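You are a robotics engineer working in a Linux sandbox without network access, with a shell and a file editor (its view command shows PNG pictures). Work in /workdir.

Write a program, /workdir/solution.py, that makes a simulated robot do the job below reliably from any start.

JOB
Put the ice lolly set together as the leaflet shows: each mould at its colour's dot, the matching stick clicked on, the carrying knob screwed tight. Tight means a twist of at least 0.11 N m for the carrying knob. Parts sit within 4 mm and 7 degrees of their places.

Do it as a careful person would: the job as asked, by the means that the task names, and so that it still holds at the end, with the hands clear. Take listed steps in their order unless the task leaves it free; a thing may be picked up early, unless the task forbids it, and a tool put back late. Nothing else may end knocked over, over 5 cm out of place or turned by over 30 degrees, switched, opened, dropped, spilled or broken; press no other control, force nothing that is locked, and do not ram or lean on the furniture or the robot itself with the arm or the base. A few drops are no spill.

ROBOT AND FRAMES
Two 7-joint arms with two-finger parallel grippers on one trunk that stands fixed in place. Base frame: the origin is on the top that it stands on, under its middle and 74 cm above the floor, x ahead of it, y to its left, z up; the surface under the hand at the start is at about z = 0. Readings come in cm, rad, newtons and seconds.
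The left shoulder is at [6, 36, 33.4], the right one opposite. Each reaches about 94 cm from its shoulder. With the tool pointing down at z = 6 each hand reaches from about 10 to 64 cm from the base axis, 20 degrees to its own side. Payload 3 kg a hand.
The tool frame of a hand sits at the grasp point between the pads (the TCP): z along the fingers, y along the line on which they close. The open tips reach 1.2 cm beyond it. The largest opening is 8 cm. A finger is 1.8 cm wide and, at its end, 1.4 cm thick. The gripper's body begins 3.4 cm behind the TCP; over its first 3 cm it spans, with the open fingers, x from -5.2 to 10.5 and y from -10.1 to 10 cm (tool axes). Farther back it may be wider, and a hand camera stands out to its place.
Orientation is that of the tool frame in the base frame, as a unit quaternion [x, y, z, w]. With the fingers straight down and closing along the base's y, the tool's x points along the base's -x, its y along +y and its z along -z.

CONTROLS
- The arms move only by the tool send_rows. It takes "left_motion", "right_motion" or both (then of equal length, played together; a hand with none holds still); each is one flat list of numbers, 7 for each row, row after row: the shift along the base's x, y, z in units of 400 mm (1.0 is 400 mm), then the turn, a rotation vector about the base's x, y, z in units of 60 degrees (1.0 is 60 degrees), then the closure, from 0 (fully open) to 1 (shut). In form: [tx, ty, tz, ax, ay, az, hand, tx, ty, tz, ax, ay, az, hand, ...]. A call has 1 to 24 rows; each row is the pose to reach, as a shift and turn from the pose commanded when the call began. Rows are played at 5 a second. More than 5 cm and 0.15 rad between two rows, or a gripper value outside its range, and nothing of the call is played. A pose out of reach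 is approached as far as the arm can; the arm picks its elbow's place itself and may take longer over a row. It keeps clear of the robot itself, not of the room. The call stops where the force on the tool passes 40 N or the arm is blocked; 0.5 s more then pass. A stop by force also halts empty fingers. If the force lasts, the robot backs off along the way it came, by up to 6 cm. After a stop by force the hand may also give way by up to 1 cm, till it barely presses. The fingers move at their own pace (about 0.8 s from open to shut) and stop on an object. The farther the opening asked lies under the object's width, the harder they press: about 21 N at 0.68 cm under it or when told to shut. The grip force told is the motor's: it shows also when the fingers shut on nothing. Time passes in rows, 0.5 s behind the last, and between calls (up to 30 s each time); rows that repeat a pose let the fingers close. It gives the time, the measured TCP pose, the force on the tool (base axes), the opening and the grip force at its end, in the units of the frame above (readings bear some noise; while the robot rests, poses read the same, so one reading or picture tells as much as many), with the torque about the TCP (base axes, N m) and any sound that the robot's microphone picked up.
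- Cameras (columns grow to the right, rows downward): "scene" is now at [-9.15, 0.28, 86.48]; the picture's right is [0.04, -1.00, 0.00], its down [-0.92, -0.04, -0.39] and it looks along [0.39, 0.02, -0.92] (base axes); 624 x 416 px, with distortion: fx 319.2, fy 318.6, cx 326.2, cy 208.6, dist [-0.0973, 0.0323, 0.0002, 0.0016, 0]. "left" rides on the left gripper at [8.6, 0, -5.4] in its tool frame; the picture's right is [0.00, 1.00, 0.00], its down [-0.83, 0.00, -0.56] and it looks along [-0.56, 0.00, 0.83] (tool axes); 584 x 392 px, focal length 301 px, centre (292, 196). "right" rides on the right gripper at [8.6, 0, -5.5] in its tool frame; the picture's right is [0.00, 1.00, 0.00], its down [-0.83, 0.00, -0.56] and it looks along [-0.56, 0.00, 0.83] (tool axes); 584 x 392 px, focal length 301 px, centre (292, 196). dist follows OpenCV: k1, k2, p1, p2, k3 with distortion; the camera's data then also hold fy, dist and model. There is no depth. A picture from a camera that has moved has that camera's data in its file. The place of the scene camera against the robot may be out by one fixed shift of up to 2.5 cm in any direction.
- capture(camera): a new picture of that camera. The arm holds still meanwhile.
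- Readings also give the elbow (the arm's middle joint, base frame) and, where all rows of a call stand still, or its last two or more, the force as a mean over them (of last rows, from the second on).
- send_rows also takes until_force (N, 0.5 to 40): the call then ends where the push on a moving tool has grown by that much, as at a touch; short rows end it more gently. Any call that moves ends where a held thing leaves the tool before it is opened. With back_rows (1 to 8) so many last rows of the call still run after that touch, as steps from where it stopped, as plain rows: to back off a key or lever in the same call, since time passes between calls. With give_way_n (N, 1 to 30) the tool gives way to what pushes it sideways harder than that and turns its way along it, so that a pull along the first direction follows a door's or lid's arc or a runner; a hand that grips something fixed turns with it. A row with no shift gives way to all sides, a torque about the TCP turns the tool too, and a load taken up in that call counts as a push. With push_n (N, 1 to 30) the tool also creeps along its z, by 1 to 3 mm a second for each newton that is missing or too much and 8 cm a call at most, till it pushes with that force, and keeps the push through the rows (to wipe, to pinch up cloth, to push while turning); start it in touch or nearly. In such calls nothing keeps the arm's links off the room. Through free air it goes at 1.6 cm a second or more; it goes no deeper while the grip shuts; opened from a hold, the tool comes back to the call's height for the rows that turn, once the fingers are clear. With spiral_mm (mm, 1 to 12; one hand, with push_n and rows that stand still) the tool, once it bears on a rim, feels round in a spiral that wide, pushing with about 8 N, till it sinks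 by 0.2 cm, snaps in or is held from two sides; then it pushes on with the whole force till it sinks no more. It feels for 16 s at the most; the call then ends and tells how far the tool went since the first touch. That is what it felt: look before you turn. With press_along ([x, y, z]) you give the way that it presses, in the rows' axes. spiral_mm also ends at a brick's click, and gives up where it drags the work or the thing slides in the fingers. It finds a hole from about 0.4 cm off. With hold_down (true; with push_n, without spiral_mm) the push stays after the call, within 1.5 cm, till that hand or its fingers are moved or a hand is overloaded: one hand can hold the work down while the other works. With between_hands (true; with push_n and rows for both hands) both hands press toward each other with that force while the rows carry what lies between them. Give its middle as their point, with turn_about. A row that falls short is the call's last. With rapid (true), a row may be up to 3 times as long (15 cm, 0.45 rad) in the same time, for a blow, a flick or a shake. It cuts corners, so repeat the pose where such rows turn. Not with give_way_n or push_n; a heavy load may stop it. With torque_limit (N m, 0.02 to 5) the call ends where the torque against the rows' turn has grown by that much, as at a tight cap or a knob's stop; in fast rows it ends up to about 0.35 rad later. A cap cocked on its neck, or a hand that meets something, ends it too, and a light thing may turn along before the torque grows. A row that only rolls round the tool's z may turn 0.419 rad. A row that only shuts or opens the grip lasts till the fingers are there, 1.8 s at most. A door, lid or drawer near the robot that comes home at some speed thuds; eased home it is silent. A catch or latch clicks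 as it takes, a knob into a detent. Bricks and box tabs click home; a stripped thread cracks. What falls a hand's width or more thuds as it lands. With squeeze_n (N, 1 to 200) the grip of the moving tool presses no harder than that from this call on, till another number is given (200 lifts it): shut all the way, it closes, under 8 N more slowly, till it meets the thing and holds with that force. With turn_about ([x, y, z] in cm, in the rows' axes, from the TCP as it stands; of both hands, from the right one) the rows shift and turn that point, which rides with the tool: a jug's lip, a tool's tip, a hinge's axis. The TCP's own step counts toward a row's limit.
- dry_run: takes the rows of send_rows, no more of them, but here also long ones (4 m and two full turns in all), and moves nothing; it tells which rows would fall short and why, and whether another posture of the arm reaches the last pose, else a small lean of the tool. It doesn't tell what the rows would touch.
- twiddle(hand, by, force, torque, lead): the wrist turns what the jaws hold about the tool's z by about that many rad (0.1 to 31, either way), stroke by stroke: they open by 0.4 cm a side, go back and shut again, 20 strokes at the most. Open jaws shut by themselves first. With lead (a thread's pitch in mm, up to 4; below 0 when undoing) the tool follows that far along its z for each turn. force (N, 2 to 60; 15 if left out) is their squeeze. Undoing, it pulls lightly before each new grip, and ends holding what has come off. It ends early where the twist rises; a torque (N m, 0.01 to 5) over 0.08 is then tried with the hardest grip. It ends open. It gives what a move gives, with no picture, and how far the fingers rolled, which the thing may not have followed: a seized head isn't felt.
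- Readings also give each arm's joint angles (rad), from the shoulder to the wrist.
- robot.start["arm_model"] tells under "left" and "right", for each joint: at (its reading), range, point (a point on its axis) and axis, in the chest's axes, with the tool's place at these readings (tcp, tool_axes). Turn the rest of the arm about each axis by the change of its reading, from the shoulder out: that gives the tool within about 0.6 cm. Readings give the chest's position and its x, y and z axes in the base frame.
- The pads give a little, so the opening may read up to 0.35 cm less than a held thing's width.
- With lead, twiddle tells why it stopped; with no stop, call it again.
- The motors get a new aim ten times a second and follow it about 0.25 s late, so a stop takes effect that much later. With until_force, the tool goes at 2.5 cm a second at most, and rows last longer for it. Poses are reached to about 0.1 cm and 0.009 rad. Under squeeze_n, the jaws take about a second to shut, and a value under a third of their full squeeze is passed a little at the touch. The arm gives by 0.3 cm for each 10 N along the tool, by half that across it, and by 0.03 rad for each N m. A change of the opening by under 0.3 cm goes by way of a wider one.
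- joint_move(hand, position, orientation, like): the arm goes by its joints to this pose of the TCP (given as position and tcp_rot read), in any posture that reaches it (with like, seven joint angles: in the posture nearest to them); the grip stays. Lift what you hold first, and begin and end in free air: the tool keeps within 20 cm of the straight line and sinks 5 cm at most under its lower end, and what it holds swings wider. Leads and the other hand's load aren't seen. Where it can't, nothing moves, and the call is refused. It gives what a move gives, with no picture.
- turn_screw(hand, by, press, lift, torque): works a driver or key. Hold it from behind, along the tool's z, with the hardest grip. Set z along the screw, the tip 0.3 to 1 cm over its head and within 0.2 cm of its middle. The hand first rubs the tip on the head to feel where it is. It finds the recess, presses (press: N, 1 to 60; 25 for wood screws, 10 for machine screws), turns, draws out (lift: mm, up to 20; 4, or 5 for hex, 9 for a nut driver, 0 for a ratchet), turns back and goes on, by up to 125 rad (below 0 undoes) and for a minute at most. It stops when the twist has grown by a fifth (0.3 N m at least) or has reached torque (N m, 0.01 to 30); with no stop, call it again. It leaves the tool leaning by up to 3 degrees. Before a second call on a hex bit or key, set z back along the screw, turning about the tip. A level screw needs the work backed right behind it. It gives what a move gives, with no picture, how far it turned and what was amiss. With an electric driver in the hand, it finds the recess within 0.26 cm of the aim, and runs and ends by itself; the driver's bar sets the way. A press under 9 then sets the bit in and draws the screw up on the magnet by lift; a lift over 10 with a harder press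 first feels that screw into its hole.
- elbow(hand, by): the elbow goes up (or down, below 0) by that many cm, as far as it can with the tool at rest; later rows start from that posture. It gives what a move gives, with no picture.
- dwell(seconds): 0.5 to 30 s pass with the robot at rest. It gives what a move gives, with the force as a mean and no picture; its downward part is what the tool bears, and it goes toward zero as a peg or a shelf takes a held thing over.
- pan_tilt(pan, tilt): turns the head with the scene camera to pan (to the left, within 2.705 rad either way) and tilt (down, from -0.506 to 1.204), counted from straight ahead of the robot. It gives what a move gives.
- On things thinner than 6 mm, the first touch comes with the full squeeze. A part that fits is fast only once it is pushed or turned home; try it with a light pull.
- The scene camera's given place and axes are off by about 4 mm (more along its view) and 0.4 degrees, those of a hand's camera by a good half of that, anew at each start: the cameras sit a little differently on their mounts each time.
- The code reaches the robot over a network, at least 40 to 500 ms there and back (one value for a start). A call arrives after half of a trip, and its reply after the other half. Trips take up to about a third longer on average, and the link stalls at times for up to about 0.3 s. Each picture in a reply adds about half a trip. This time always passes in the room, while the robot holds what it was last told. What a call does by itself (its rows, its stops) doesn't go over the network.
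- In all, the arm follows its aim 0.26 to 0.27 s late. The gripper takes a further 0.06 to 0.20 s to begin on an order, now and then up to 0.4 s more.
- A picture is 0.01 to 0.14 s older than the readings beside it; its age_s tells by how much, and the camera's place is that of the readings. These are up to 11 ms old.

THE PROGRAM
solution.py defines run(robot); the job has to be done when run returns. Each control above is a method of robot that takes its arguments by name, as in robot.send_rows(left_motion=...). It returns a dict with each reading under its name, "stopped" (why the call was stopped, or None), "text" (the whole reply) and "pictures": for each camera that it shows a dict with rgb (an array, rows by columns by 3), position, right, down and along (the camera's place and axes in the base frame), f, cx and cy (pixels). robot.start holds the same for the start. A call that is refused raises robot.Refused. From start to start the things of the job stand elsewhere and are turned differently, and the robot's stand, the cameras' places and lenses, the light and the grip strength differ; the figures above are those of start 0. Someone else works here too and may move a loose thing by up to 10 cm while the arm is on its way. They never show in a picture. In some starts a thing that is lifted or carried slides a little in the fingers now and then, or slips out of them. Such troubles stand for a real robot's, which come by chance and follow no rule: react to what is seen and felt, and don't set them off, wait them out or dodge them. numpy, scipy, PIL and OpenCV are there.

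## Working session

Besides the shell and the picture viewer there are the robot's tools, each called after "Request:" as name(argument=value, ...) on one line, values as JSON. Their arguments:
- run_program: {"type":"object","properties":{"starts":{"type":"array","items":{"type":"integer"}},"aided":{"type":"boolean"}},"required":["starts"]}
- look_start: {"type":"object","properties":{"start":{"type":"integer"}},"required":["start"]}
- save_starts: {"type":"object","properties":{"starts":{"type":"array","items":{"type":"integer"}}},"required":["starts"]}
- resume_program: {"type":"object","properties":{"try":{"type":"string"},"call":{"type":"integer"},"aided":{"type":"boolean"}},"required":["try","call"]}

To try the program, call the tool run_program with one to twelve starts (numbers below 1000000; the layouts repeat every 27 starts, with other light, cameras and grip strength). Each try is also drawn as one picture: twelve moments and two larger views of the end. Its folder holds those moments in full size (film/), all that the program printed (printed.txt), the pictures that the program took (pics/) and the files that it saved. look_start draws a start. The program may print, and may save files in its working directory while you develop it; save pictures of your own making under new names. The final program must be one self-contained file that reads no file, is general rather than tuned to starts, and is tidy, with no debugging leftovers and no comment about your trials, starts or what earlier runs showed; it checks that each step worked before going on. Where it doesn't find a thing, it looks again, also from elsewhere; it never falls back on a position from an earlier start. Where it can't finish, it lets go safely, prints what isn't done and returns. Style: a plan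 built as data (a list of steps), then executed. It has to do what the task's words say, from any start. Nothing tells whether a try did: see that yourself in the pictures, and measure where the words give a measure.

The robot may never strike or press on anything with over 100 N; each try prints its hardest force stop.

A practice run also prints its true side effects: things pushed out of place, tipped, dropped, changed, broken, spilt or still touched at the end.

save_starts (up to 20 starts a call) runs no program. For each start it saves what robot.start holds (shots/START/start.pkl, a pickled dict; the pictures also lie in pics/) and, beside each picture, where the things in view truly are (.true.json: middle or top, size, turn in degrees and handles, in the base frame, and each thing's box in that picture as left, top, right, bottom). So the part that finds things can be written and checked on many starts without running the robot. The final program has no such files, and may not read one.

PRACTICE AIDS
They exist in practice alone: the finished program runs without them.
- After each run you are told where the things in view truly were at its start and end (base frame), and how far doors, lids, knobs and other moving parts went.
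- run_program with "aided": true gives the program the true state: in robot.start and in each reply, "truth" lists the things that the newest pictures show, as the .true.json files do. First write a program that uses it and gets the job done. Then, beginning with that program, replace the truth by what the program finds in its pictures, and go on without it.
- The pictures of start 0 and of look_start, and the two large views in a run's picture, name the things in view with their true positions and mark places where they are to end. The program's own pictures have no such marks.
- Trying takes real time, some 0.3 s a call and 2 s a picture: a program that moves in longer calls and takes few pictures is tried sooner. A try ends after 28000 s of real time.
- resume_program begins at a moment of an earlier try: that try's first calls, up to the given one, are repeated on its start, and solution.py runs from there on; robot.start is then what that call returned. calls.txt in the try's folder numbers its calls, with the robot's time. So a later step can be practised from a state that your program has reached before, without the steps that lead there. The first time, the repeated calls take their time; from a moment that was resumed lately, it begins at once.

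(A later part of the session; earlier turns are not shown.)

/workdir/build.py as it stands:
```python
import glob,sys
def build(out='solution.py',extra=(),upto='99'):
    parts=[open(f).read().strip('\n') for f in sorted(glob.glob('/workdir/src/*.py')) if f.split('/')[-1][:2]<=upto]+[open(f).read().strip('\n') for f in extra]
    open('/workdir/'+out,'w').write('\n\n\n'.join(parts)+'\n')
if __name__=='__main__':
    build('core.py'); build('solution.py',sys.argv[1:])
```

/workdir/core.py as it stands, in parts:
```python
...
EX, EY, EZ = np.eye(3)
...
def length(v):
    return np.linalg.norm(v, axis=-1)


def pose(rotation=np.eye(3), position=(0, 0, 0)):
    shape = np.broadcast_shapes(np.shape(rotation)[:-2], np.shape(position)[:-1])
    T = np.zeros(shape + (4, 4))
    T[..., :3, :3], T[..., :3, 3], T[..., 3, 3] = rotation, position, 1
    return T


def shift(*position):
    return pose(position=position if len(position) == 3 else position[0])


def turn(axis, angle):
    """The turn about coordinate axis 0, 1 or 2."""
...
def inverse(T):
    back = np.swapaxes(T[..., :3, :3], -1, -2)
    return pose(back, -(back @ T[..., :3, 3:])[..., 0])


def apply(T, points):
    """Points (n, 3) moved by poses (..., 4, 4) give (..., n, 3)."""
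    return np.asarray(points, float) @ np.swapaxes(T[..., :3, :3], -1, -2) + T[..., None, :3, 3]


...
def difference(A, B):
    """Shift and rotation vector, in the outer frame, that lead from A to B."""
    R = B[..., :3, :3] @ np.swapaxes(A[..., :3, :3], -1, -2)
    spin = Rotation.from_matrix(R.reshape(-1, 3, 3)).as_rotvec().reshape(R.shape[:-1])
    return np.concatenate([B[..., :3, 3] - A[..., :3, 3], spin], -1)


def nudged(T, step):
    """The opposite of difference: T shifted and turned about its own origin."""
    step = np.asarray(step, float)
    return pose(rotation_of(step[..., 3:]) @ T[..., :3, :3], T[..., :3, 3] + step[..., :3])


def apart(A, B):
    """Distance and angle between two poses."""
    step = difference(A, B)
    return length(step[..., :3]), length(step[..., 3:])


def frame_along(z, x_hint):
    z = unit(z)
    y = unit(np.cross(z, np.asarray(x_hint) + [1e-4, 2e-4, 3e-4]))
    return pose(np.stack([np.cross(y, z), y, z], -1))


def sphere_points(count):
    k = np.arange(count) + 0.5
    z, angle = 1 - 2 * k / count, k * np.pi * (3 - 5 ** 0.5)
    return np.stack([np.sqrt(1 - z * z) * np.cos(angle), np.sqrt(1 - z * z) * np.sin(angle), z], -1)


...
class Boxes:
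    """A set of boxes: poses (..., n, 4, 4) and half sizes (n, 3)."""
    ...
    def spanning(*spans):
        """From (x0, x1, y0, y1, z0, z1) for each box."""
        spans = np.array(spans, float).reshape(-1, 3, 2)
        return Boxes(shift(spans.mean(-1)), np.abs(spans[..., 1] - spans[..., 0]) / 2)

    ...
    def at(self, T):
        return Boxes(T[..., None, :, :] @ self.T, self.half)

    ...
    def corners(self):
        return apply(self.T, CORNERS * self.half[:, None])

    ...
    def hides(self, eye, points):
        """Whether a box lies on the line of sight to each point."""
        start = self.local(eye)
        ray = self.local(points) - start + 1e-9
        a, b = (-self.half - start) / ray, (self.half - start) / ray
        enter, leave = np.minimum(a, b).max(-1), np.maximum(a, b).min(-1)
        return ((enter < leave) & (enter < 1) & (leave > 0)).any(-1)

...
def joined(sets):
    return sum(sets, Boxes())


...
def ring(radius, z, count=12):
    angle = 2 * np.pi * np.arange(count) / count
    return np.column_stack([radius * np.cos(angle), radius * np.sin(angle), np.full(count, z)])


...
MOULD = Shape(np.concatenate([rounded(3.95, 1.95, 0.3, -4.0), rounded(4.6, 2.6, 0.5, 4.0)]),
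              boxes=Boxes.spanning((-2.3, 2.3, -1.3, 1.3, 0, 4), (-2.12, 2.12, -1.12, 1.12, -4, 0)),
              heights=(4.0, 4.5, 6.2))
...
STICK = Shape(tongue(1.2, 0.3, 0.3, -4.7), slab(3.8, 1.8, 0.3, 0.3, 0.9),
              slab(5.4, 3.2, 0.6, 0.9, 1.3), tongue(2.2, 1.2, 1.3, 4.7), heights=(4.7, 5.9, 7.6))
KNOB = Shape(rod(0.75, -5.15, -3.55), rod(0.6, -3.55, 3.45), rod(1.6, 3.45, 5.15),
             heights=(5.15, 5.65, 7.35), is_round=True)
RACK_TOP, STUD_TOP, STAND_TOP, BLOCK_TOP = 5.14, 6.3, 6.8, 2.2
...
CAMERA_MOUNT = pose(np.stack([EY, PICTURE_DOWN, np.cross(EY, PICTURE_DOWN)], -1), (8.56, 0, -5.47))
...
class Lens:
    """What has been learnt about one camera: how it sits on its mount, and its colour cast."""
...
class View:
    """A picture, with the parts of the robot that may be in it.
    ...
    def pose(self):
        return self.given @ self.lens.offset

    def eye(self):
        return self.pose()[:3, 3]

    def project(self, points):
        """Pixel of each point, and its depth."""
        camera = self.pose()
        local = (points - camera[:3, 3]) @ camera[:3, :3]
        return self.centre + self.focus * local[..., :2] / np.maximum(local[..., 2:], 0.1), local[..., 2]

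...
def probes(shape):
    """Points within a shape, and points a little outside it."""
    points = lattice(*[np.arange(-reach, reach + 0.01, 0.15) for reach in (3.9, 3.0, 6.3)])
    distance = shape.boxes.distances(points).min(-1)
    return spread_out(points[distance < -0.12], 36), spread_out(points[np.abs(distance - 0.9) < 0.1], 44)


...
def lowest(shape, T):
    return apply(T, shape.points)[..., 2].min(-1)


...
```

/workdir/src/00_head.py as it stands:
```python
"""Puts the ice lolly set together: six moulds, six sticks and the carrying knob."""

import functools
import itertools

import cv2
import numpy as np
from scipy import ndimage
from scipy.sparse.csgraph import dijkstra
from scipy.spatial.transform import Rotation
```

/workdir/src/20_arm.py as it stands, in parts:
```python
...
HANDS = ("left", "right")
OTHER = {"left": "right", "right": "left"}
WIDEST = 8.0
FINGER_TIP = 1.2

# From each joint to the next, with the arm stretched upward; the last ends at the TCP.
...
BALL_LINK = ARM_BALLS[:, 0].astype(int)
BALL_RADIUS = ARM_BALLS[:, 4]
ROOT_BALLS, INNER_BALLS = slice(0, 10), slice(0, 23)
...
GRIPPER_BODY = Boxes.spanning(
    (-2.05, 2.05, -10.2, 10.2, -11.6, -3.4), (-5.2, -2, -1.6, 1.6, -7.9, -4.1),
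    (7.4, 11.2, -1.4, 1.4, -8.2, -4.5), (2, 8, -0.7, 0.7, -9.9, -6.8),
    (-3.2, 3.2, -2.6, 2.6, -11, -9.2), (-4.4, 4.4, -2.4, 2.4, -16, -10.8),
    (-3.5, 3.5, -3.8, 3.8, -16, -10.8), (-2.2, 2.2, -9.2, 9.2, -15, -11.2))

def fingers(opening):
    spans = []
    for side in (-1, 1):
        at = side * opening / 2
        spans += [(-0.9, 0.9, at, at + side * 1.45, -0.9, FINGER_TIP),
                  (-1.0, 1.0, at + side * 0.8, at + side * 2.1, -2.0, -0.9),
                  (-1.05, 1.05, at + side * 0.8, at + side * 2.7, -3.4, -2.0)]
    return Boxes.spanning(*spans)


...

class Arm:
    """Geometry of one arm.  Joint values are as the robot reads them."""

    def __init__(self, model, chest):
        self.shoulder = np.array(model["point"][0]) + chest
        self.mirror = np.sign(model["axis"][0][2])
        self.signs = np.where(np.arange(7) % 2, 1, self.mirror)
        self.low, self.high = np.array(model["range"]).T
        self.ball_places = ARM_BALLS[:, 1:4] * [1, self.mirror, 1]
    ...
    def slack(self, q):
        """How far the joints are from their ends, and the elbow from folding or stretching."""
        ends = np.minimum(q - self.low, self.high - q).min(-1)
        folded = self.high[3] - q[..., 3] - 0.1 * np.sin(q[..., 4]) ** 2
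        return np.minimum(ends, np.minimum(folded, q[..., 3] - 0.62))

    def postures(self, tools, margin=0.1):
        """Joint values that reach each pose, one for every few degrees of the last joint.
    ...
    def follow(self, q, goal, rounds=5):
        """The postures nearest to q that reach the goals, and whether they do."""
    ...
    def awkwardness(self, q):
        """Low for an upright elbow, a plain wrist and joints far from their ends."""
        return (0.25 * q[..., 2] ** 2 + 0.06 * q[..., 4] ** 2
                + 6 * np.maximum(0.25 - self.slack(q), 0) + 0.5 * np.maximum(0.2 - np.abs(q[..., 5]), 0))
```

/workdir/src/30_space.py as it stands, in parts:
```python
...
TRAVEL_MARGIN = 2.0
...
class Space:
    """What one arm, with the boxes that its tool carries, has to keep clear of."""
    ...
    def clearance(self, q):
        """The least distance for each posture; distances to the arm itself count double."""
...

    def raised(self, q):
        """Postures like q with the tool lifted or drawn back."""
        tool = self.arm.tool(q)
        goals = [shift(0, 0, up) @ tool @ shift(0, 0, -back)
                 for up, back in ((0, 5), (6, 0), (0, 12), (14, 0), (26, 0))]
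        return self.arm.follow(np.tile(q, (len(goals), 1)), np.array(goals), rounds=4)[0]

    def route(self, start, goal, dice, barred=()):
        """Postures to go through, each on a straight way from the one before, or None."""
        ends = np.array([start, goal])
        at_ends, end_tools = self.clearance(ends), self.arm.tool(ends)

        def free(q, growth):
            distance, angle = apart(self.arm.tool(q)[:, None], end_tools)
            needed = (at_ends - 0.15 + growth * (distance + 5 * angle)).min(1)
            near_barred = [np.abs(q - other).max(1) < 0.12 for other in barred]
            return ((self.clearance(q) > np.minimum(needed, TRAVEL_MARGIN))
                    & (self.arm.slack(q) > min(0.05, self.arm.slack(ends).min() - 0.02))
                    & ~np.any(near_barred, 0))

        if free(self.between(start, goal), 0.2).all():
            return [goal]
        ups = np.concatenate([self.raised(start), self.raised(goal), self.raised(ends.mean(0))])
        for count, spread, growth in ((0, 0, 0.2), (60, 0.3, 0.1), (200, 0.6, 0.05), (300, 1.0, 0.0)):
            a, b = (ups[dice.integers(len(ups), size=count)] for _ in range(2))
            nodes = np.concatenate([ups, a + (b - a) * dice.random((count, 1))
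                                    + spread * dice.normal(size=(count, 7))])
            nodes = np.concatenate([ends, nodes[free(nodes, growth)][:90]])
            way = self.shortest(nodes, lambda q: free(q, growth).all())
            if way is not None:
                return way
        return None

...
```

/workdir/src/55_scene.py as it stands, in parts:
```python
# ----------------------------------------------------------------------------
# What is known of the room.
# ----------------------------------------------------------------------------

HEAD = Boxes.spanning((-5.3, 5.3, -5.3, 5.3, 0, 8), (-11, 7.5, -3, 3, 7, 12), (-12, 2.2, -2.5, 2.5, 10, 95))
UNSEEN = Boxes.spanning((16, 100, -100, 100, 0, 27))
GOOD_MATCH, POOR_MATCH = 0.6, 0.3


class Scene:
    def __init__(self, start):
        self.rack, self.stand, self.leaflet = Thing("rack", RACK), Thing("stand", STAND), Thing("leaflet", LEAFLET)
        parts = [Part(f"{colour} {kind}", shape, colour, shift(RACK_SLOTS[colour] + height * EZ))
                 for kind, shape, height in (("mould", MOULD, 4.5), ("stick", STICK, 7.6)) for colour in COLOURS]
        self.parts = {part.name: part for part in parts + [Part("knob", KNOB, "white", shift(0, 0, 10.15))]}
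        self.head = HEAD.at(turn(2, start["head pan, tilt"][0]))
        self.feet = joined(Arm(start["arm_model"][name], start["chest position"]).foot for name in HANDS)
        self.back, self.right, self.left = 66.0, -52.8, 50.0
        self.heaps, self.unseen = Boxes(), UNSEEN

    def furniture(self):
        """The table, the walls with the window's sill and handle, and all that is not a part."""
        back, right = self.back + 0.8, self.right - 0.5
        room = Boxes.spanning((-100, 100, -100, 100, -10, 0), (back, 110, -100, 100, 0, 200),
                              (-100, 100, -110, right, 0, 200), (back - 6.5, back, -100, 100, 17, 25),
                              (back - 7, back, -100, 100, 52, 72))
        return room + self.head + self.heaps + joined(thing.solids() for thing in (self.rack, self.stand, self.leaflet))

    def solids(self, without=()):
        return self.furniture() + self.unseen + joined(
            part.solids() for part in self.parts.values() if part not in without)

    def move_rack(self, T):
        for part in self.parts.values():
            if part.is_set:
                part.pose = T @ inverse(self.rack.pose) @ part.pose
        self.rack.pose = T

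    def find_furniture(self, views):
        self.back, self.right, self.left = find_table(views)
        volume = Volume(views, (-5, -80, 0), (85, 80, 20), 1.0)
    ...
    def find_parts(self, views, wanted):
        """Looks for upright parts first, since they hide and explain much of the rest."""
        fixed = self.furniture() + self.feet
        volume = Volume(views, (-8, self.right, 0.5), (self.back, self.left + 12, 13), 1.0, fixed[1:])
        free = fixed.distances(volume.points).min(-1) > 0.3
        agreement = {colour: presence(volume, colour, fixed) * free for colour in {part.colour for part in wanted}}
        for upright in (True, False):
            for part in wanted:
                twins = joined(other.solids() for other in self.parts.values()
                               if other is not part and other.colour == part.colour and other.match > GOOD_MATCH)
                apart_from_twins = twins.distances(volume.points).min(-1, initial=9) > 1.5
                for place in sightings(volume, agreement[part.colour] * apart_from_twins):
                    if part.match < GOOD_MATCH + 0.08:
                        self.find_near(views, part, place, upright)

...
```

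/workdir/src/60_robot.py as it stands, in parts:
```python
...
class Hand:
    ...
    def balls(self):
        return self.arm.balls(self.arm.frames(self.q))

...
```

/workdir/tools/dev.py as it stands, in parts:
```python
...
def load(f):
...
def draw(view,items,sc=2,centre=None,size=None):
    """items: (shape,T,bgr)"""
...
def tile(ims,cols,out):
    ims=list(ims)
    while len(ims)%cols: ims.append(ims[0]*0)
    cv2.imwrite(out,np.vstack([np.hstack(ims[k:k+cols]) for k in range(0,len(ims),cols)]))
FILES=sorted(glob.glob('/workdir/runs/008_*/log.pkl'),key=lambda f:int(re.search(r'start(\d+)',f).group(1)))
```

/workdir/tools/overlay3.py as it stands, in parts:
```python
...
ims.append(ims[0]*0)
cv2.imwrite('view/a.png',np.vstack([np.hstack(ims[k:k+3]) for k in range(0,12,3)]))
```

```bash
cd /workdir && df -h /workdir | tail -1 && python - <<'E'
import re
def sub(f,a,b,cnt=1):
    s=open(f).read(); assert a in s,(f,a); open(f,'w').write(s.replace(a,b,cnt))
def cut(f,a,b,new):
    s=open(f).read(); i=s.index(a); j=s.index(b,i) if b else len(s); open(f,'w').write(s[:i]+new+s[j:])
sub('src/00_head.py',"import itertools\n","import itertools\nfrom collections import namedtuple\n")
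f='src/20_arm.py'
cut(f,"\n\ndef fingers(opening):","class Arm:",'''SHUT_GRIPPER = GRIPPER_BODY + Boxes.spanning(*[
    (-width, width, side * inner, side * outer, low, high) for side in (-1, 1)
    for width, inner, outer, low, high in ((0.9, 0, 1.45, -0.9, 1.2), (1.0, 0.8, 2.1, -2.0, -0.9),
                                           (1.05, 0.8, 2.7, -3.4, -2.0))])
FINGER_SIDES = np.outer([0] * len(GRIPPER_BODY) + [-1] * 3 + [1] * 3, EY)


def gripper(opening):
    return Boxes(shift(np.multiply.outer(opening, FINGER_SIDES / 2)) @ SHUT_GRIPPER.T, SHUT_GRIPPER.half)


def backed(tool, by):
    """The tool drawn back along its fingers."""
    return tool @ shift(0, 0, -by)


def raised(T, by):
    return shift(0, 0, by) @ T


''')
sub(f,'''OTHER = {"left": "right", "right": "left"}
''','')
sub(f,'''FINGER_TIP = 1.2
''','')
f='src/30_space.py'
sub(f,"shift(0, 0, up) @ tool @ shift(0, 0, -back)\n                 for","raised(backed(tool, back), up) for")
sub(f,"def raised(self, q)","def retreats(self, q)")
sub(f,"[self.raised(start), self.raised(goal), self.raised(ends.mean(0))]","[self.retreats(q) for q in (start, goal, ends.mean(0))]")
open(f,'a').write('''
    def reach(self, paths):
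        """For each path of tool poses: the best posture to end it in, and what that costs."""
        best, costs = np.zeros((len(paths), 7)), np.full(len(paths), np.inf)
        if not len(paths):
            return best, costs
        q, index = self.arm.postures(paths[:, 0])
        order = np.lexsort((self.arm.awkwardness(q), index))
        rank = np.arange(len(order)) - np.searchsorted(index[order], index[order])
        chosen = order[np.isin(rank, (0, 2, 5, 9, 14, 21))]
        q, index, cost = q[chosen], index[chosen], np.zeros(len(chosen))
        for step in range(paths.shape[1]):
            if len(q):
                q, reached = self.arm.follow(q, paths[index, step], rounds=4 if step else 0)
                gap = self.clearance(q)
                cost = np.maximum(cost, self.arm.awkwardness(q) + 0.5 * np.maximum(2 - gap, 0))
                good = reached & (gap > 0.3) & (self.arm.slack(q) > 0.07)
                q, index, cost = q[good], index[good], cost[good]
        order = np.argsort(-cost)
        best[index[order]], costs[index[order]] = q[order], cost[order]
        return best, costs

    def cheapest(self, q, cost):
        """The number of the cheapest posture with room around it, or None."""
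        order = np.argsort(cost)[:3000]
        for first in range(0, len(order), 150):
            free = self.clearance(q[order[first:first + 150]]) > TRAVEL_MARGIN
            if free.any():
                return order[first + free.argmax()]
        return None
''')
open('src/60_robot.py','w').write('''# ----------------------------------------------------------------------------
# Driving the robot.
# ----------------------------------------------------------------------------

RESTING = np.array([0.0, -0.25, 0.0, 1.55, 0.0, 1.45, 0.0])


class Trouble(Exception):
    """Something went other than planned."""


class Hand:
    """One arm with its gripper and camera, as last read.

    aim is the pose last commanded; held is the pose of the load in the tool's frame.
    """

    def __init__(self, name, start):
        self.name, self.lens = name, Lens()
        self.arm = Arm(start["arm_model"][name], np.array(start["chest position"]))
        self.read(start)
        self.aim, self.closure = self.tool, 0.0
        self.load, self.held = None, np.eye(4)
        self.barred = []

    def read(self, reply):
        self.q = np.array(reply[self.name + "_joint angles"])
        self.tool = pose(Rotation.from_quat(reply[self.name + "_tcp_rot"]).as_matrix(),
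                         reply[self.name + "_position"])
        self.opening = reply[self.name + "_opening"]
        self.torque = np.array(reply[self.name + "_wrist_torque"])

    def carried(self, without=None):
        """The gripper and its load, in the tool's frame."""
        boxes = gripper(self.opening)
        return boxes if self.load in (None, without) else boxes + self.load.shape.boxes.at(self.held)

    def outline(self, without=None):
        """The arm and all it carries as boxes, for telling what they hide."""
        frames = self.arm.frames(self.q)
        links = Boxes(frames[BALL_LINK] @ shift(self.arm.ball_places), np.outer(BALL_RADIUS, [0.9] * 3))
        return links + self.arm.foot + self.carried(without).at(self.tool)

    def unbarred(self, q):
        """Which postures are unlike those that the arm would not go to."""
        return np.abs(q[:, None] - np.reshape(self.barred, (-1, 7))).max(-1).min(-1, initial=9) > 0.2


class Robot:
    """Moves the two hands clear of each other and of what the scene holds."""

    def __init__(self, link, scene):
        self.link, self.scene = link, scene
        self.hands = [Hand(name, link.start) for name in HANDS]
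        self.dice = np.random.default_rng(0)

    def other(self, hand):
        return self.hands[hand is self.hands[0]]

    def holder(self, part):
        return next((hand for hand in self.hands if hand.load is part), None)

    def call(self, control, **arguments):
        reply = getattr(self.link, control)(**arguments)
        for hand in self.hands:
            hand.read(reply)
        return reply

    def picture(self, hand, of_load=None):
        picture = self.link.capture(camera=hand.name)["pictures"][hand.name]
        return View(picture, hand.tool, hand.lens, joined(either.outline(of_load) for either in self.hands))

    def space(self, hand, carried, other_at=RESTING, without=()):
        """The hand's space with the other arm in some posture, or with only that arm's root."""
        other = self.other(hand)
        solids = self.scene.solids(without) + other.arm.foot
        frames = other.arm.frames(RESTING if other_at is None else other_at)
        if other_at is None:
            return Space(hand.arm, carried, solids, other.arm.balls(frames)[ROOT_BALLS])
        return Space(hand.arm, carried, solids + other.carried().at(frames[6]), other.arm.balls(frames))

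    def travel(self, hand, goal, tool=None):
        """Goes through free air to a posture; tool is the exact pose wanted there."""
        for _ in range(4):
            space = self.space(hand, hand.carried(), self.other(hand).q)
            way = space.route(hand.q, goal, self.dice, hand.barred)
            if way is None:
                hand.barred.append(goal)
                break
            legs = [q for a, b in zip([hand.q] + way, way) for q in space.legs(a, b)]
            tools = [hand.arm.tool(q) for q in legs]
            tools[-1] = tools[-1] if tool is None else tool
            if all(self.swing(hand, q, T) for q, T in zip(legs, tools)):
                return
            if not hand.unbarred(goal[None]):
                break
        raise Trouble(f"no way for the {hand.name} arm")

    def swing(self, hand, q, tool):
        try:
            reply = self.call("joint_move", hand=hand.name, position=tool[:3, 3].tolist(), like=q.tolist(),
                              orientation=Rotation.from_matrix(tool[:3, :3]).as_quat().tolist())
        except self.link.Refused:
            hand.barred.append(q)
            return False
        hand.aim = hand.tool if reply["stopped"] else tool
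        if reply["stopped"]:
            raise Trouble(f"the {hand.name} arm was stopped: {reply['stopped']}")
        return True

    def rest(self, hand):
        if np.abs(hand.q - RESTING).max() > 0.15:
            self.travel(hand, RESTING)

    def go(self, hand, goal, tool=None):
        """Travels with the other arm out of the way."""
        self.rest(self.other(hand))
        self.travel(hand, goal, tool)

    def rows(self, hand, poses, **options):
        """Plays poses as rows."""
        steps = difference(hand.aim, np.array(poses)) / np.repeat([40.0, np.pi / 3], 3)
        rows = np.column_stack([steps, np.full(len(steps), hand.closure)])
        reply = self.call("send_rows", **{hand.name + "_motion": rows.ravel().tolist()}, **options)
        hand.aim = hand.tool if reply["stopped"] or "push_n" in options else poses[-1]
        return reply

    def glide(self, hand, goal, step=1.5, **options):
        """Moves the tool in a straight line and lets it come to rest; gives the last reply."""
        move = difference(hand.aim, goal)
        count = int(max(length(move[:3]) / step, length(move[3:]) / 0.08)) + 1
        poses = list(nudged(hand.aim, np.linspace(0, 1, count + 1)[1:, None] * move)) + [goal]
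        for first in range(0, len(poses), 24):
            reply = self.rows(hand, poses[first:first + 24], **options)
            if reply["stopped"]:
                break
        return reply

    def jaws(self, hand, opening, **options):
        hand.closure = float(np.clip(1 - opening / WIDEST, 0, 1))
        return self.rows(hand, [hand.aim], **options)
''')
sub('src/30_space.py',"near_barred = [np.abs(q - other).max(1) < 0.12 for other in barred]","near_barred = [np.abs(q - other).max(1) < 0.12 for other in barred if np.abs(other - ends).max(1).min() > 0.12]")

open('src/65_planning.py','w').write('''# ----------------------------------------------------------------------------
# Choosing grips.  Costs are in no unit: 0 is as easy as can be, 2 is about
# the bother of passing a part to the other hand.
# ----------------------------------------------------------------------------

HOVER, RISE, PASSING_COST = 5.0, 8.0, 2.0
MEETING_PLACES = np.array([(34, -12, 26), (34, 12, 26), (38, 0, 36)], float)

# Where a shape may be held: height on its axis, closing along its y (0) or x (90), width,
# cost, and by how many degrees the pads may be askew and still square it up.
GRIP_SITES = {
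    MOULD: [(2.8, 0, 2.5, 0.0, 20), (2.8, 90, 4.5, 0.6, 0), (-1.6, 0, 2.15, 0.2, 20), (-1.6, 90, 4.15, 0.3, 10)],
    STICK: [(3.3, 0, 1.2, 0.0, 30), (3.1, 90, 2.2, 0.7, 10), (-2.7, 0, 0.3, 0.1, 40), (-2.7, 90, 1.2, 0.3, 8),
            (1.1, 0, 3.2, 1.5, 0), (1.1, 90, 5.4, 1.5, 0)],
    KNOB: [(4.4, 0, 3.1, 0.0, 0), (0.3, 0, 1.2, 0.2, 0), (-2.3, 0, 1.2, 0.3, 0)]}

# tool is in the part's frame; snug is the same once the pads have squared the part up.
GRIP = np.dtype([("tool", float, (4, 4)), ("snug", float, (4, 4)), ("width", float), ("opening", float),
                 ("cost", float), ("plain", bool)])


def swept(tool, opening):
    """The gripper on its way in to a pose."""
    return [gripper(opening).at(backed(tool, by)) for by in (0, HOVER / 2, HOVER)]


def least_gap(solids, sweep):
    return np.min([solids.gap(boxes, 1.5) for boxes in sweep], 0)


def tightness(gap, least=0.1):
    return np.where(gap < least, np.inf, 2.5 * np.maximum(0.8 - gap, 0))


@functools.cache
def grips_of(shape):
    grips = []
    for height, spin, width, cost, skew in GRIP_SITES[shape]:
        spins = np.radians(np.arange(0, 180, 30) if shape.is_round else [spin])
        skews = np.radians(np.unique(np.linspace(-skew, skew, 5 if skew > 20 else 3)))
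        for pitch, flip, short in itertools.product(np.radians(np.arange(0, 360, 15)), (0, np.pi), (0, 0.55)):
            lean = backed(turn(1, pitch + np.pi) @ turn(2, flip), short)
            tool = shift(0, 0, height) @ turn(2, spins[0]) @ lean
            if least_gap(shape.boxes, swept(tool, width + 1.4) + [gripper(width + 0.8).at(tool)]) > 0.1:
                grips += [(shift(0, 0, height) @ turn(2, about + off) @ lean, shift(0, 0, height) @ turn(2, about) @ lean,
                           width, width + 1.4 + 2 * abs(off), cost + 1.5 * short + 2.5 * abs(off), not short and not off)
                          for about in spins for off in skews]
    return np.array(grips, GRIP).view(np.recarray)


def top_grips(shape):
    """The grips from straight above on the first of a shape's sites."""
    grips = grips_of(shape)
    return grips[grips.plain & (grips.cost == 0) & (grips.tool[:, 2, 2] < -0.999)]


class Planner:
    def __init__(self, robot):
        self.robot, self.scene = robot, robot.scene

    def reach(self, hand, paths, without=(), other_at=RESTING):
        q, cost = self.robot.space(hand, GRIPPER_BODY, other_at, without).reach(paths)
        return q, np.where(hand.unbarred(q), cost, np.inf)

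    def settings(self, hand, part, grips, openings):
        """For each grip: the cost of setting the part in, the posture above its seat, and that seat."""
        count = 6 if part.shape.is_round else 2
        seats = part.seat @ turn(2, np.arange(count) * 2 * np.pi / count)
        tools = (self.scene.rack.pose @ seats @ grips[:, None]).reshape(-1, 4, 4)
        lean = np.arccos(np.clip(-tools[:, 2, 2], -1, 1))
        cost = np.where(lean < (0.3 if part.shape.is_round else 1.1), lean + lean ** 2, np.inf)
        near = self.scene.solids([part]).near(tools[0, :3, 3], 35)
        some = np.flatnonzero(cost < np.inf)
        opening = np.repeat(openings, count)[some]
        sweep = swept(tools[some], opening) + [gripper(opening).at(raised(tools[some], by)) for by in (2, RISE / 2)]
        cost[some] += tightness(least_gap(near, sweep), 0.25)
        some, q = np.flatnonzero(cost < np.inf), np.zeros((len(tools), 7))
        q[some], effort = self.reach(hand, np.stack([backed(tools[some], HOVER), tools[some],
                                                     raised(tools[some], RISE)], 1), [part])
        cost[some] += effort
        best = cost.reshape(-1, count).argmin(1)
        rows = np.arange(len(grips)) * count + best
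        return cost[rows], q[rows], seats[best]

    def onward(self, part, grips):
        """For each hand: what it would cost to get the part to its seat from each grip."""
        plain = grips_of(part.shape)[grips_of(part.shape).plain]
        if part.shape.is_round:
            plain = top_grips(part.shape)[:1]
        distance, angle = apart(grips.snug[:, None], plain.tool)
        if part.shape.is_round:
            angle = np.arccos(np.clip(-grips.snug[:, None, 2, 2], -1, 1))
        unlike_plain = np.where((distance < 0.6) & (angle < 0.05) & (grips.width[:, None] == plain.width), 0, np.inf)
        setting = {hand: self.settings(hand, part, plain.tool, plain.opening)[0] for hand in self.robot.hands}
        sweep = swept(grips.snug, grips.opening)
        frees_top = np.any([least_gap(joined(swept(top.tool, top.opening)), sweep) > 0.8
                            for top in top_grips(part.shape)[:6]], 0)
        costs = {}
        for hand in self.robot.hands:
            by_other = (setting[self.robot.other(hand)] + plain.cost).min() + PASSING_COST
            there_and_back = (setting[hand] + plain.cost).min() + 2.5 * PASSING_COST
            costs[hand] = np.minimum((unlike_plain + setting[hand]).min(1),
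                                     np.minimum(np.where(frees_top, by_other, np.inf), there_and_back))
        return costs

    def surroundings(self, part):
        """What the fingers must not touch near a part, and what they may brush."""
        lying = [other for other in self.scene.parts.values() if other.pose is not None and other.pose[2, 2] < 0.85]
        soft = joined(other.solids() for other in lying if other is not part) + self.scene.heaps
        hard = self.scene.solids(lying + [part, self.scene.heaps]) + self.scene.feet
        floor = lowest(part.shape, part.pose)
        if 0.7 < floor < BLOCK_TOP + 0.5 and part.pose[2, 2] < 0.85:
            hard += Boxes.spanning((-9, 9, -9, 9, 0, floor)).at(shift(part.pose[:3, 3] * [1, 1, 0]))
        return hard.near(part.pose[:3, 3], 35), soft

    def way_out(self, part, hard):
        """The shifts that free a part: out of its holder, or from under what overhangs it."""
        if part.pose[2, 2] > 0.85:
            return np.outer((0.25, RISE / 2, RISE), part.pose[:3, 2])
        asides = np.concatenate([[0 * EX]] + [ring(by, 0.25) for by in (2, 4, 7)])
        ways = np.stack([asides, asides + 2.5 * EZ, asides + 5.5 * EZ], 1)
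        on_the_way = np.concatenate([ways[:, :1] / 2 + 0.3 * EZ, ways + 0.3 * EZ, ways + 1.5 * EZ], 1)
        gaps = hard.gap(part.shape.boxes.at(shift(on_the_way) @ part.pose)).min(1)
        return ways[(np.minimum(gaps, -0.3) - 0.05 * length(asides)).argmax()]

    def pick(self, part):
        """The best hand and grip for a part, the posture to hover in, and the way out."""
        grips, (hard, soft) = grips_of(part.shape), self.surroundings(part)
        way_out = self.way_out(part, hard)
        grips = grips[(part.pose @ grips.tool)[:, 2, 2] < 0.2]
        tools = part.pose @ grips.tool
        sweep = swept(tools, grips.opening) + [gripper(grips.width).at(shift(by) @ tools) for by in way_out]
        cost = (grips.cost + tightness(least_gap(hard, sweep)) + tightness(least_gap(soft, sweep[:3]), -0.8)
                + 0.4 * (1 + tools[:, 2, 2]))
        for failed in part.failed_grips:
            distance, angle = apart(tools, failed)
            cost += 1.5 * np.exp(-(distance / 2) ** 2 - (angle / 0.5) ** 2)
        grips, tools, cost = grips[cost < np.inf], tools[cost < np.inf], cost[cost < np.inf]
        if not len(grips):
            raise Trouble("no room for the fingers")
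        points = apply(part.pose, probes(part.shape)[0])
        cost += [1.5 * (hard + soft).hides(eye, points).mean() for eye in (backed(tools, HOVER) @ CAMERA_MOUNT)[:, :3, 3]]
        paths = np.stack([shift(by) @ tools for by in way_out[::-1]] + [backed(tools, HOVER)], 1)
        best = (np.inf,)
        for hand, onward in self.onward(part, grips).items():
            order = np.argsort(cost + onward)
            for some in np.split(order, np.arange(40, len(order), 40)):
                if (cost + onward)[some[0]] < best[0] - 0.1:
                    q, effort = self.reach(hand, paths[some], [part])
                    total = (cost + onward)[some] + effort
                    if total.min() < best[0]:
                        best = total.min(), hand, grips[some[total.argmin()]], q[total.argmin()], way_out
        if best[0] == np.inf:
            raise Trouble("out of reach")
        return best[1:]

    def passing(self, giver, opening):
        """The other hand's best grip on the giver's load, and both postures and tool poses to meet in."""
        taker, part = self.robot.other(giver), giver.load
        grips = grips_of(part.shape)[grips_of(part.shape).plain]
        gap = least_gap(joined(swept(inverse(giver.held), opening)), swept(grips.tool, grips.opening))
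        grips, gap = grips[gap > 0.4], gap[gap > 0.4]
        if not len(grips):
            raise Trouble("no room for the other hand")
        cost = grips.cost + self.onward(part, grips)[taker] + 0.6 * np.maximum(2 - gap, 0)
        for grip in grips[np.argsort(cost)[:6]]:
            meeting = self.meeting(giver, taker, grip)
            if meeting:
                return (grip,) + meeting
        raise Trouble("the hands cannot meet")

    def meeting(self, giver, taker, grip):
        turns = frame_along(sphere_points(60), EX)[:, None] @ turn(2, np.arange(10) * np.pi / 5)
        places = (shift(MEETING_PLACES)[:, None, None] @ turns).reshape(-1, 4, 4)
        giving, taking = places @ inverse(giver.held), places @ grip.tool
        ease = sum(tools[:, :3, 2] @ [0.1, -0.6 * np.sign(hand.arm.shoulder[1]), -0.8]
                   for hand, tools in ((giver, giving), (taker, taking)))
        some = np.argsort(-ease)[:120]
        giving, taking = giving[some], taking[some]
        q_giver, giver_cost = self.reach(giver, np.stack([backed(giving, HOVER), giving], 1), other_at=None)
        q_taker, taker_cost = self.reach(taker, np.stack([taking, backed(taking, HOVER)], 1), other_at=None)
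        cost = giver_cost + taker_cost + 0.02 * giving[:, 2, 3]
        for k in np.argsort(cost)[:30]:
            if cost[k] == np.inf:
                break
            close = taker.arm.follow(q_taker[k], taking[k])[0]
            space = Space(taker.arm, GRIPPER_BODY, GRIPPER_BODY.at(giving[k]), giver.arm.balls(giver.arm.frames(q_giver[k])))
            if (space.clearance(np.array([q_taker[k], close])).min() > 0.3
                    and self.robot.space(giver, giver.carried()).clearance(q_giver[k, None]) > TRAVEL_MARGIN):
                return q_giver[k], giving[k], q_taker[k], backed(taking[k], HOVER)
        return None
''')
f='src/55_scene.py'
sub(f,"return room + self.head + self.heaps + joined(","return room + self.head + joined(")
sub(f,'''        return self.furniture() + self.unseen + joined(
            part.solids() for part in self.parts.values() if part not in without)
''','''        loose = [part.solids() for part in self.parts.values() if part not in without]
        return self.furniture() + self.unseen + joined(loose + [self.heaps] * (self.heaps not in without))
''')
sub(f,"fixed = self.furniture() + self.feet","fixed = self.furniture() + self.heaps + self.feet")
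sub(f,"and all that is not a part.","and the large things on it.")
E
./py build.py
cat > tools/testplan.py <<'E'
from dev import *
from multiprocessing import Pool
class Link:
    def __init__(s,d): s.start=d
def setup(f):
    s=int(re.search(r'start(\d+)',f).group(1)); d=pickle.load(open(f'/workdir/shots/{s%27}/start.pkl','rb'))
    F=pickle.load(open(f[:-7]+'found.pkl','rb')); sc=Scene(d); sc.unseen=Boxes()
    sc.rack.pose,sc.leaflet.pose,sc.stand.pose=F['rack'],F['leaf'],F['stand']; sc.heaps=Boxes(*F['heaps']); sc.back,sc.right,sc.left=F['table']
    for n,p in sc.parts.items(): p.pose,p.match=F['res'][n]
    R=Robot(Link(d),sc)
    for h in R.hands: h.q=RESTING.copy(); h.tool=h.arm.tool(h.q)
    return s,sc,R,Planner(R)
def desc(g): return f"z{g.snug[2,3]:.1f}w{g.width}p{np.degrees(np.arccos(-g.snug[2,2].clip(-1,1))):.0f}c{g.cost:.1f}"
def one(f):
    s,sc,R,P=setup(f); out=[]; t0=time.time()
    for n in [f'{c} {k}' for k in ('mould','stick') for c in ('yellow','orange','red','purple','blue','green')]+['knob']:
        p=sc.parts[n]; t=time.time(); o=f'{n[:3]}{n.split()[-1][0]} t{np.degrees(np.arccos(p.pose[2,2])):.0f}: '
        try:
            h,g,q,w=P.pick(p); o+=h.name[0]+desc(g)+(f' out{w[0].round(0)}' if length(w[0])>1 else '')
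            p.pose=None; h.load,h.held,h.opening=p,inverse(g.snug),g.width; k=0
            for k in range(3):
                c,q,seat=P.settings(h,p,g.snug[None],[g.opening])
                if c[0]<np.inf: break
                g,qa,Ta,qb,Tb=P.passing(h,g.opening); h.load=None; h=R.other(h); h.load,h.held,h.opening=p,inverse(g.snug),g.width; o+=' > '+h.name[0]+desc(g)+f' at{Ta[:3,3].round()}'
            o+=f' set{c[0]:.1f}'; odd=k or c[0]>.6 or g.cost>0 or g.snug[2,2]>-.99
        except Trouble as e: o+=' TROUBLE '+str(e); odd=1
        for h in R.hands: h.load=None
        p.pose=sc.rack.pose@p.seat
        if odd: out.append('\n   '+o+f' {time.time()-t:.0f}s')
    return f'start {s} {time.time()-t0:.0f}s'+''.join(out)
if __name__=='__main__':
    print([len(grips_of(s)) for s in (MOULD,STICK,KNOB)])
    fs=[f for f in FILES if not any(a.isdigit() for a in sys.argv) or re.search(r'start(\d+)',f).group(1) in sys.argv]
    for o in Pool(2).imap(one,fs): print(o,flush=True)
E
time ./py tools/testplan.py
```

```text
/dev/vda        252G  1.9G   80G   3% /
[638, 1108, 1068]
start 0 23s
   oram t0:  TROUBLE out of reach 0s
   blum t4:  TROUBLE out of reach 0s
   oras t118: lz-2.7w0.3p135c0.1 > rz3.3w1.2p0c0.0 at[34. 13. 24.] set0.0 2s
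   reds t106:  TROUBLE no room for the fingers 0s
   purs t119: lz-2.7w0.3p120c0.1 > rz3.3w1.2p0c0.0 at[33. -9. 26.] set0.0 2s
   gres t118: lz-2.7w0.3p90c1.8 > rz3.3w1.2p15c0.0 at[35. 13. 24.] set0.5 2s
   knok t0: rz4.4w3.1p30c0.0 > lz-2.3w1.2p150c0.3 at[ 36. -15.  24.] > rz4.4w3.1p0c0.0 at[34. 13. 24.] set0.0 6s
start 1 19s
   oram t1:  TROUBLE out of reach 0s
   redm t0:  TROUBLE out of reach 0s
   blum t0:  TROUBLE out of reach 0s
   grem t0: rz2.8w2.5p15c0.0 set2.4 1s
   yels t121:  TROUBLE no room for the fingers 0s
   oras t119: rz1.1w3.2p105c1.5 > lz-2.7w0.3p90c0.1 at[33. 12. 26.] > rz3.3w1.2p15c0.0 at[ 32. -11.  25.] set0.8 3s
   reds t118: lz-2.7w0.3p105c1.0 > rz3.3w1.2p15c0.0 at[35. 12. 23.] set1.8 2s
   gres t0: lz3.3w1.2p15c0.0 set1.2 2s
start 2 23s
   oram t0:  TROUBLE out of reach 1s
   redm t0: rz2.8w2.5p0c0.0 set0.6 1s
   blum t0:  TROUBLE out of reach 1s
   grem t0: rz2.8w2.5p0c0.0 set0.8 1s
   yels t0: rz3.3w1.2p15c0.0 set0.3 2s
   oras t12: lz3.1w2.2p30c0.7 set1.2 2s
   reds t0: lz3.1w2.2p15c0.7 set1.5 2s
   purs t106: lz-3.0w1.2p120c1.5 > rz3.3w1.2p0c0.0 at[35. 14. 24.] set0.0 2s
   blus t0: lz3.3w1.2p0c0.0 set0.6 2s
   gres t0: lz3.3w1.2p0c0.0 set0.8 2s
   knok t84: rz4.5w3.1p75c0.8 > lz-2.3w1.2p135c0.3 at[32. 11. 22.] > rz4.4w3.1p0c0.0 at[34. 13. 24.] set0.8 4s
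start 6 21s
   oram t0:  TROUBLE out of reach 1s
   blum t0:  TROUBLE out of reach 1s
   yels t107:  TROUBLE no room for the fingers 0s
   oras t0: lz3.3w1.2p15c0.0 set0.3 2s
   reds t75: rz3.1w2.2p75c1.1 > lz-2.7w0.3p135c0.1 at[34.  9. 26.] > rz3.3w1.2p15c0.0 at[35. 13. 24.] set0.3 4s
   knok t0: rz4.4w3.1p0c0.0 set0.7 3s
start 9 22s
   yelm t0: rz2.8w2.5p15c0.0 set0.4 1s
   oram t0:  TROUBLE out of reach 0s
   purm t0: rz2.8w2.5p15c0.0 set0.7 2s
   blum t0:  TROUBLE out of reach 1s
   grem t0: rz2.8w2.5p15c0.0 set1.2 1s
   oras t107: rz1.1w5.4p90c2.3 > lz-2.7w1.2p90c0.3 at[38.  0. 35.] > rz3.3w1.2p15c0.0 at[34. 13. 24.] set0.3 3s
   reds t106:  TROUBLE no room for the fingers 0s
   gres t120: lz3.4w1.2p75c0.8 > rz-2.7w0.3p150c0.1 at[32. -9. 26.] > lz3.3w1.2p15c0.0 at[33. 10. 26.] set1.1 3s
   knok t1: rz4.4w3.1p45c0.0 > lz-2.3w1.2p105c0.3 at[30. 12. 26.] > rz4.4w3.1p0c0.0 at[34. 13. 24.] set0.0 5s
start 11 18s
   yelm t0: rz2.8w2.5p15c0.0 set0.5 1s
   oram t0:  TROUBLE out of reach 1s
   purm t0: lz2.8w4.5p15c0.6 set1.3 1s
   blum t0:  TROUBLE out of reach 1s
   grem t2: rz2.8w2.5p0c0.0 set0.7 1s
   yels t105:  TROUBLE no room for the fingers 0s
   oras t69: rz-2.6w0.3p75c0.9 > lz3.3w1.2p0c0.0 at[ 35. -13.  24.] set0.5 2s
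   reds t118: rz-2.7w0.3p135c1.0 > lz3.3w1.2p15c0.0 at[ 35. -13.  24.] set0.9 2s
   purs t0: lz3.3w1.2p0c0.0 set1.3 2s
   blus t0: lz3.3w1.2p0c0.0 set1.2 2s
   gres t107: lz-2.7w1.2p90c1.1 > rz3.3w1.2p0c0.0 at[ 32. -10.  26.] set1.2 2s
start 14 19s
   oram t1:  TROUBLE out of reach 1s
   blum t0:  TROUBLE out of reach 1s
   oras t118: rz-2.7w0.3p150c0.1 > lz3.3w1.2p0c0.0 at[33. 10. 26.] set0.0 3s
   purs t106:  TROUBLE out of reach 1s
   gres t6: lz3.3w1.2p15c0.0 set0.5 1s
start 15 20s
   oram t0:  TROUBLE out of reach 1s
   redm t0: rz3.3w2.5p0c0.8 set0.0 1s
   blum t0:  TROUBLE out of reach 1s
   grem t0: rz2.8w2.5p0c0.0 set0.8 1s
   blus t98: rz-2.7w0.3p90c0.1 > lz3.3w1.2p0c0.0 at[ 35. -13.  24.] set0.0 2s
   gres t0: lz3.3w1.2p0c0.0 set0.7 1s
start 17 18s
   oram t0:  TROUBLE out of reach 1s
   blum t0:  TROUBLE out of reach 1s
   oras t120: rz1.1w3.2p105c1.5 > lz-2.7w0.3p90c0.1 at[34. 12. 25.] > rz3.3w1.2p0c0.0 at[ 33. -10.  25.] set0.0 2s
   reds t134:  TROUBLE no room for the fingers 0s
   blus t106: rz1.2w5.4p75c2.3 out[2. 0. 0.] > lz-2.7w1.2p90c0.3 at[38.  0. 37.] > rz3.3w1.2p0c0.0 at[ 33. -10.  25.] set0.9 3s
start 19 18s
   yelm t0: rz2.8w2.5p15c0.0 set0.7 1s
   oram t0:  TROUBLE out of reach 1s
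   redm t0: rz3.3w2.5p0c0.8 set0.0 1s
   purm t0: rz2.8w2.5p0c0.0 set0.8 1s
   blum t0:  TROUBLE out of reach 0s
   yels t0: lz3.3w1.2p0c0.0 set0.8 2s
   oras t107:  TROUBLE out of reach 1s
   purs t72:  TROUBLE no room for the fingers 0s
   gres t119: lz-2.7w0.3p135c1.0 > rz3.3w1.2p0c0.0 at[ 33. -11.  24.] set0.0 2s
   knok t0: rz4.4w3.1p45c0.0 > lz-2.3w1.2p105c0.3 at[31. 12. 29.] > rz4.4w3.1p0c0.0 at[ 33. -10.  25.] set0.0 5s
start 23 17s
   oram t1:  TROUBLE out of reach 0s
   redm t0: rz2.8w2.5p0c0.0 set0.9 1s
   blum t0:  TROUBLE out of reach 1s
   grem t0: lz2.8w2.5p0c0.0 set0.7 1s
   yels t3: lz3.3w1.2p15c0.0 set0.4 1s
   oras t119: rz-2.7w0.3p105c0.1 > lz3.3w1.2p0c0.0 at[32. 11. 25.] set0.0 2s
   reds t0: lz3.3w1.2p15c0.0 set0.7 1s
   purs t118: lz-2.7w0.3p150c1.0 > rz3.3w1.2p0c0.0 at[35. 13. 24.] set0.0 2s
   gres t110: rz-2.7w0.3p150c1.0 out[-3.  2.  0.] > lz3.3w1.2p15c0.0 at[ 33. -15.  25.] set0.8 2s
start 24 19s
   oram t2:  TROUBLE out of reach 0s
   redm t0: rz3.3w2.5p0c0.8 set0.1 1s
   blum t0:  TROUBLE out of reach 0s
   yels t107:  TROUBLE no room for the fingers 0s
   oras t0: lz3.3w1.2p15c0.0 set0.4 2s
   reds t64: rz3.3w1.2p90c0.0 > lz-2.7w0.3p120c0.1 at[34.  9. 24.] > rz3.3w1.2p0c0.0 at[34. 13. 24.] set0.1 3s
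   blus t107: lz1.1w5.4p90c2.3 out[2. 0. 0.] > rz-2.7w1.2p90c0.3 at[38. -0. 37.] > lz3.3w1.2p0c0.0 at[ 33. -13.  24.] set0.0 3s
real	2m4.863s
user	3m51.108s
sys	0m2.558s
```

```bash
cd /workdir && sed -i 's/MOULD: \[(2.8, 0, 2.5, 0.0, 20), (2.8, 90, 4.5, 0.6, 0)/MOULD: [(3.4, 0, 2.5, 0.0, 20), (3.4, 90, 4.5, 0.6, 0)/' src/65_planning.py && ./py build.py && cat > /tmp/v1.py <<'E'
from testplan import *
ims=[]
for s,c in ((0,'red'),(1,'yellow'),(6,'yellow'),(9,'red'),(11,'yellow'),(14,'purple'),(17,'red'),(19,'orange'),(19,'purple'),(24,'yellow'),(17,'blue'),(23,'green')):
    f=f'/workdir/runs/008_start{s}/log.pkl'; _,sc,R,P=setup(f); p=sc.parts[c+' stick']; c0=p.pose[:3,3]
    im=np.full((330,330,3),230,np.uint8); k=8
    def px(x): return np.int32(np.stack([165-(x[...,1]-c0[1])*k,165-(x[...,0]-c0[0])*k],-1))
    def box(B,col):
        for cs in B.corners(): cv2.polylines(im,[cv2.convexHull(px(cs).clip(-3000,3000))],True,col,1)
    box(sc.furniture()+sc.feet,(0,0,0)); box(sc.heaps,(0,140,255))
    for o in sc.parts.values(): box(o.solids(),(0,0,255) if o is p else (200,100,0))
    cv2.putText(im,f'{s} {c} t{np.degrees(np.arccos(p.pose[2,2])):.0f} {c0.round(0)}',(3,14),0,.45,(0,100,0)); ims.append(im)
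tile(ims,4,'view/a.png')
E
./py /tmp/v1.py
```

```text
(no output)
```

View /workdir/view/a.png

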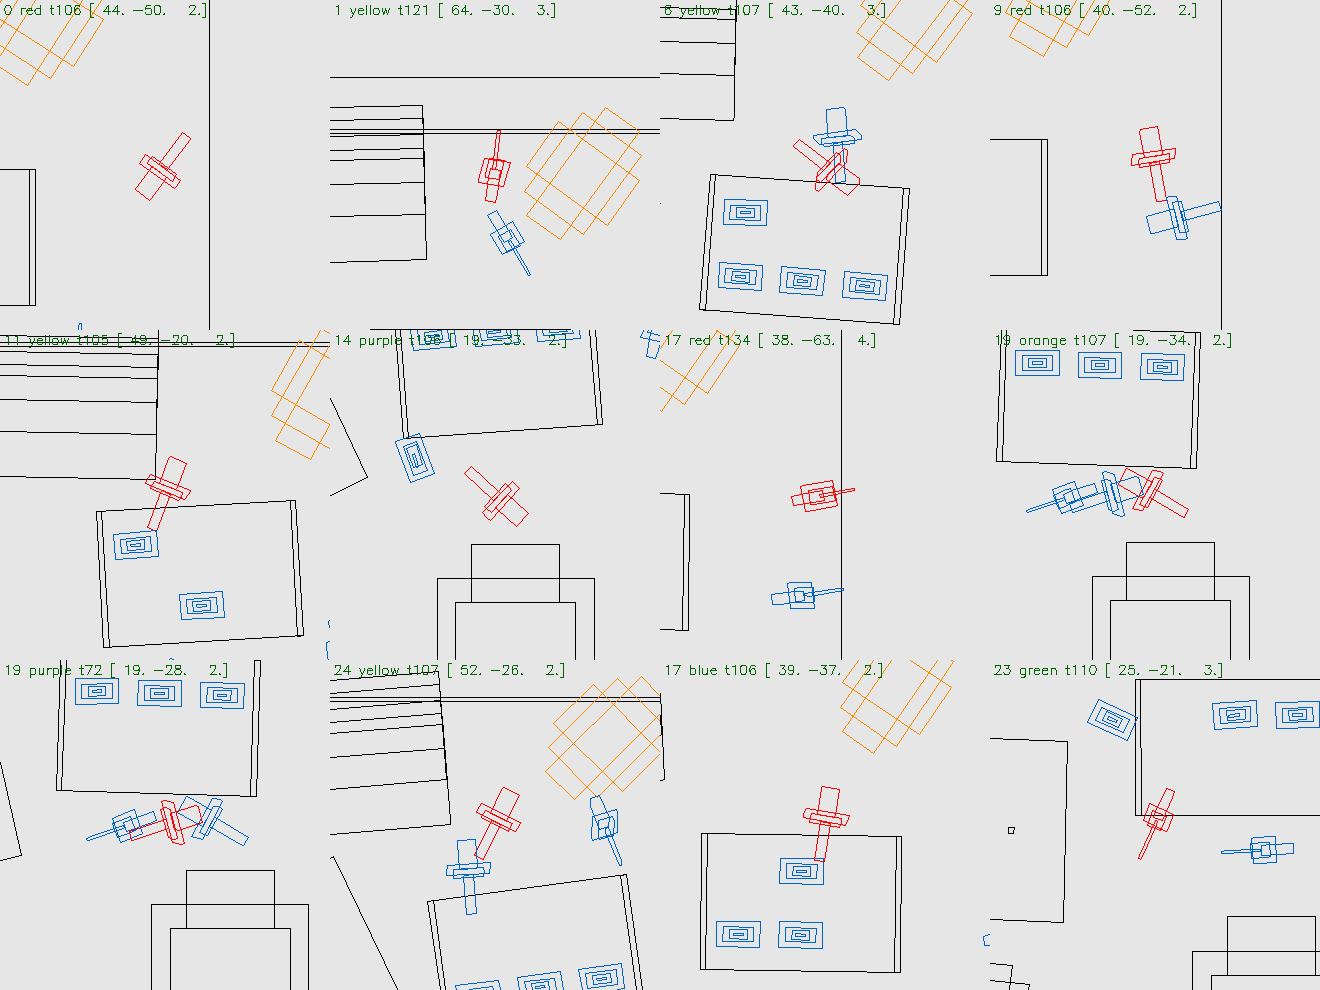

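```bash
cd /workdir && cat > /tmp/v2.py <<'E'
from testplan import *
for f in FILES:
    s,sc,R,P=setup(f); print(s,sc.back,sc.right,sc.left,end=' | ')
ims=[]
for s,c in ((17,'red'),(9,'orange'),(11,'yellow'),(6,'yellow'),(1,'yellow'),(19,'orange')):
    f=f'/workdir/runs/008_start{s}/log.pkl'; V,lens,Tr,d,hands=load(f); _,sc,R,P=setup(f); p=sc.parts[c+' stick']
    v=[v for v in V if v.tag==c+' lolly stick'][0]
    im=draw(v,[(STICK,p.pose,(255,255,255))],1.5)
    for u,w in v.project(np.array([(x,sc.right,0) for x in range(10,70)]))[0]*1.5: cv2.circle(im,(int(u),int(w)),1,(0,255,255),-1)
    ims.append(im[20:500,160:720])
tile(ims,3,'view/a.png')
E
./py /tmp/v2.py
```

```text
0 74.0 -55.25 67.25 | 1 73.75 -60.0 62.25 | 2 68.75 -55.25 67.25 | 6 73.75 -70.0 52.25 | 9 73.75 -60.25 62.25 | 11 73.75 -60.25 62.0 | 14 73.75 -70.0 52.25 | 15 74.0 -60.25 62.25 | 17 68.75 -65.0 57.25 | 19 68.75 -60.25 62.25 | 23 74.0 -65.0 57.25 | 24 73.75 -60.25 62.25 | Traceback (most recent call last):
  File "/tmp/v2.py", line 7, in <module>
    v=[v for v in V if v.tag==c+' lolly stick'][0]
      ~~~~~~~~~~~~~~~~~~~~~~~~~~~~~~~~~~~~~~~~~^^^
IndexError: list index out of range
```

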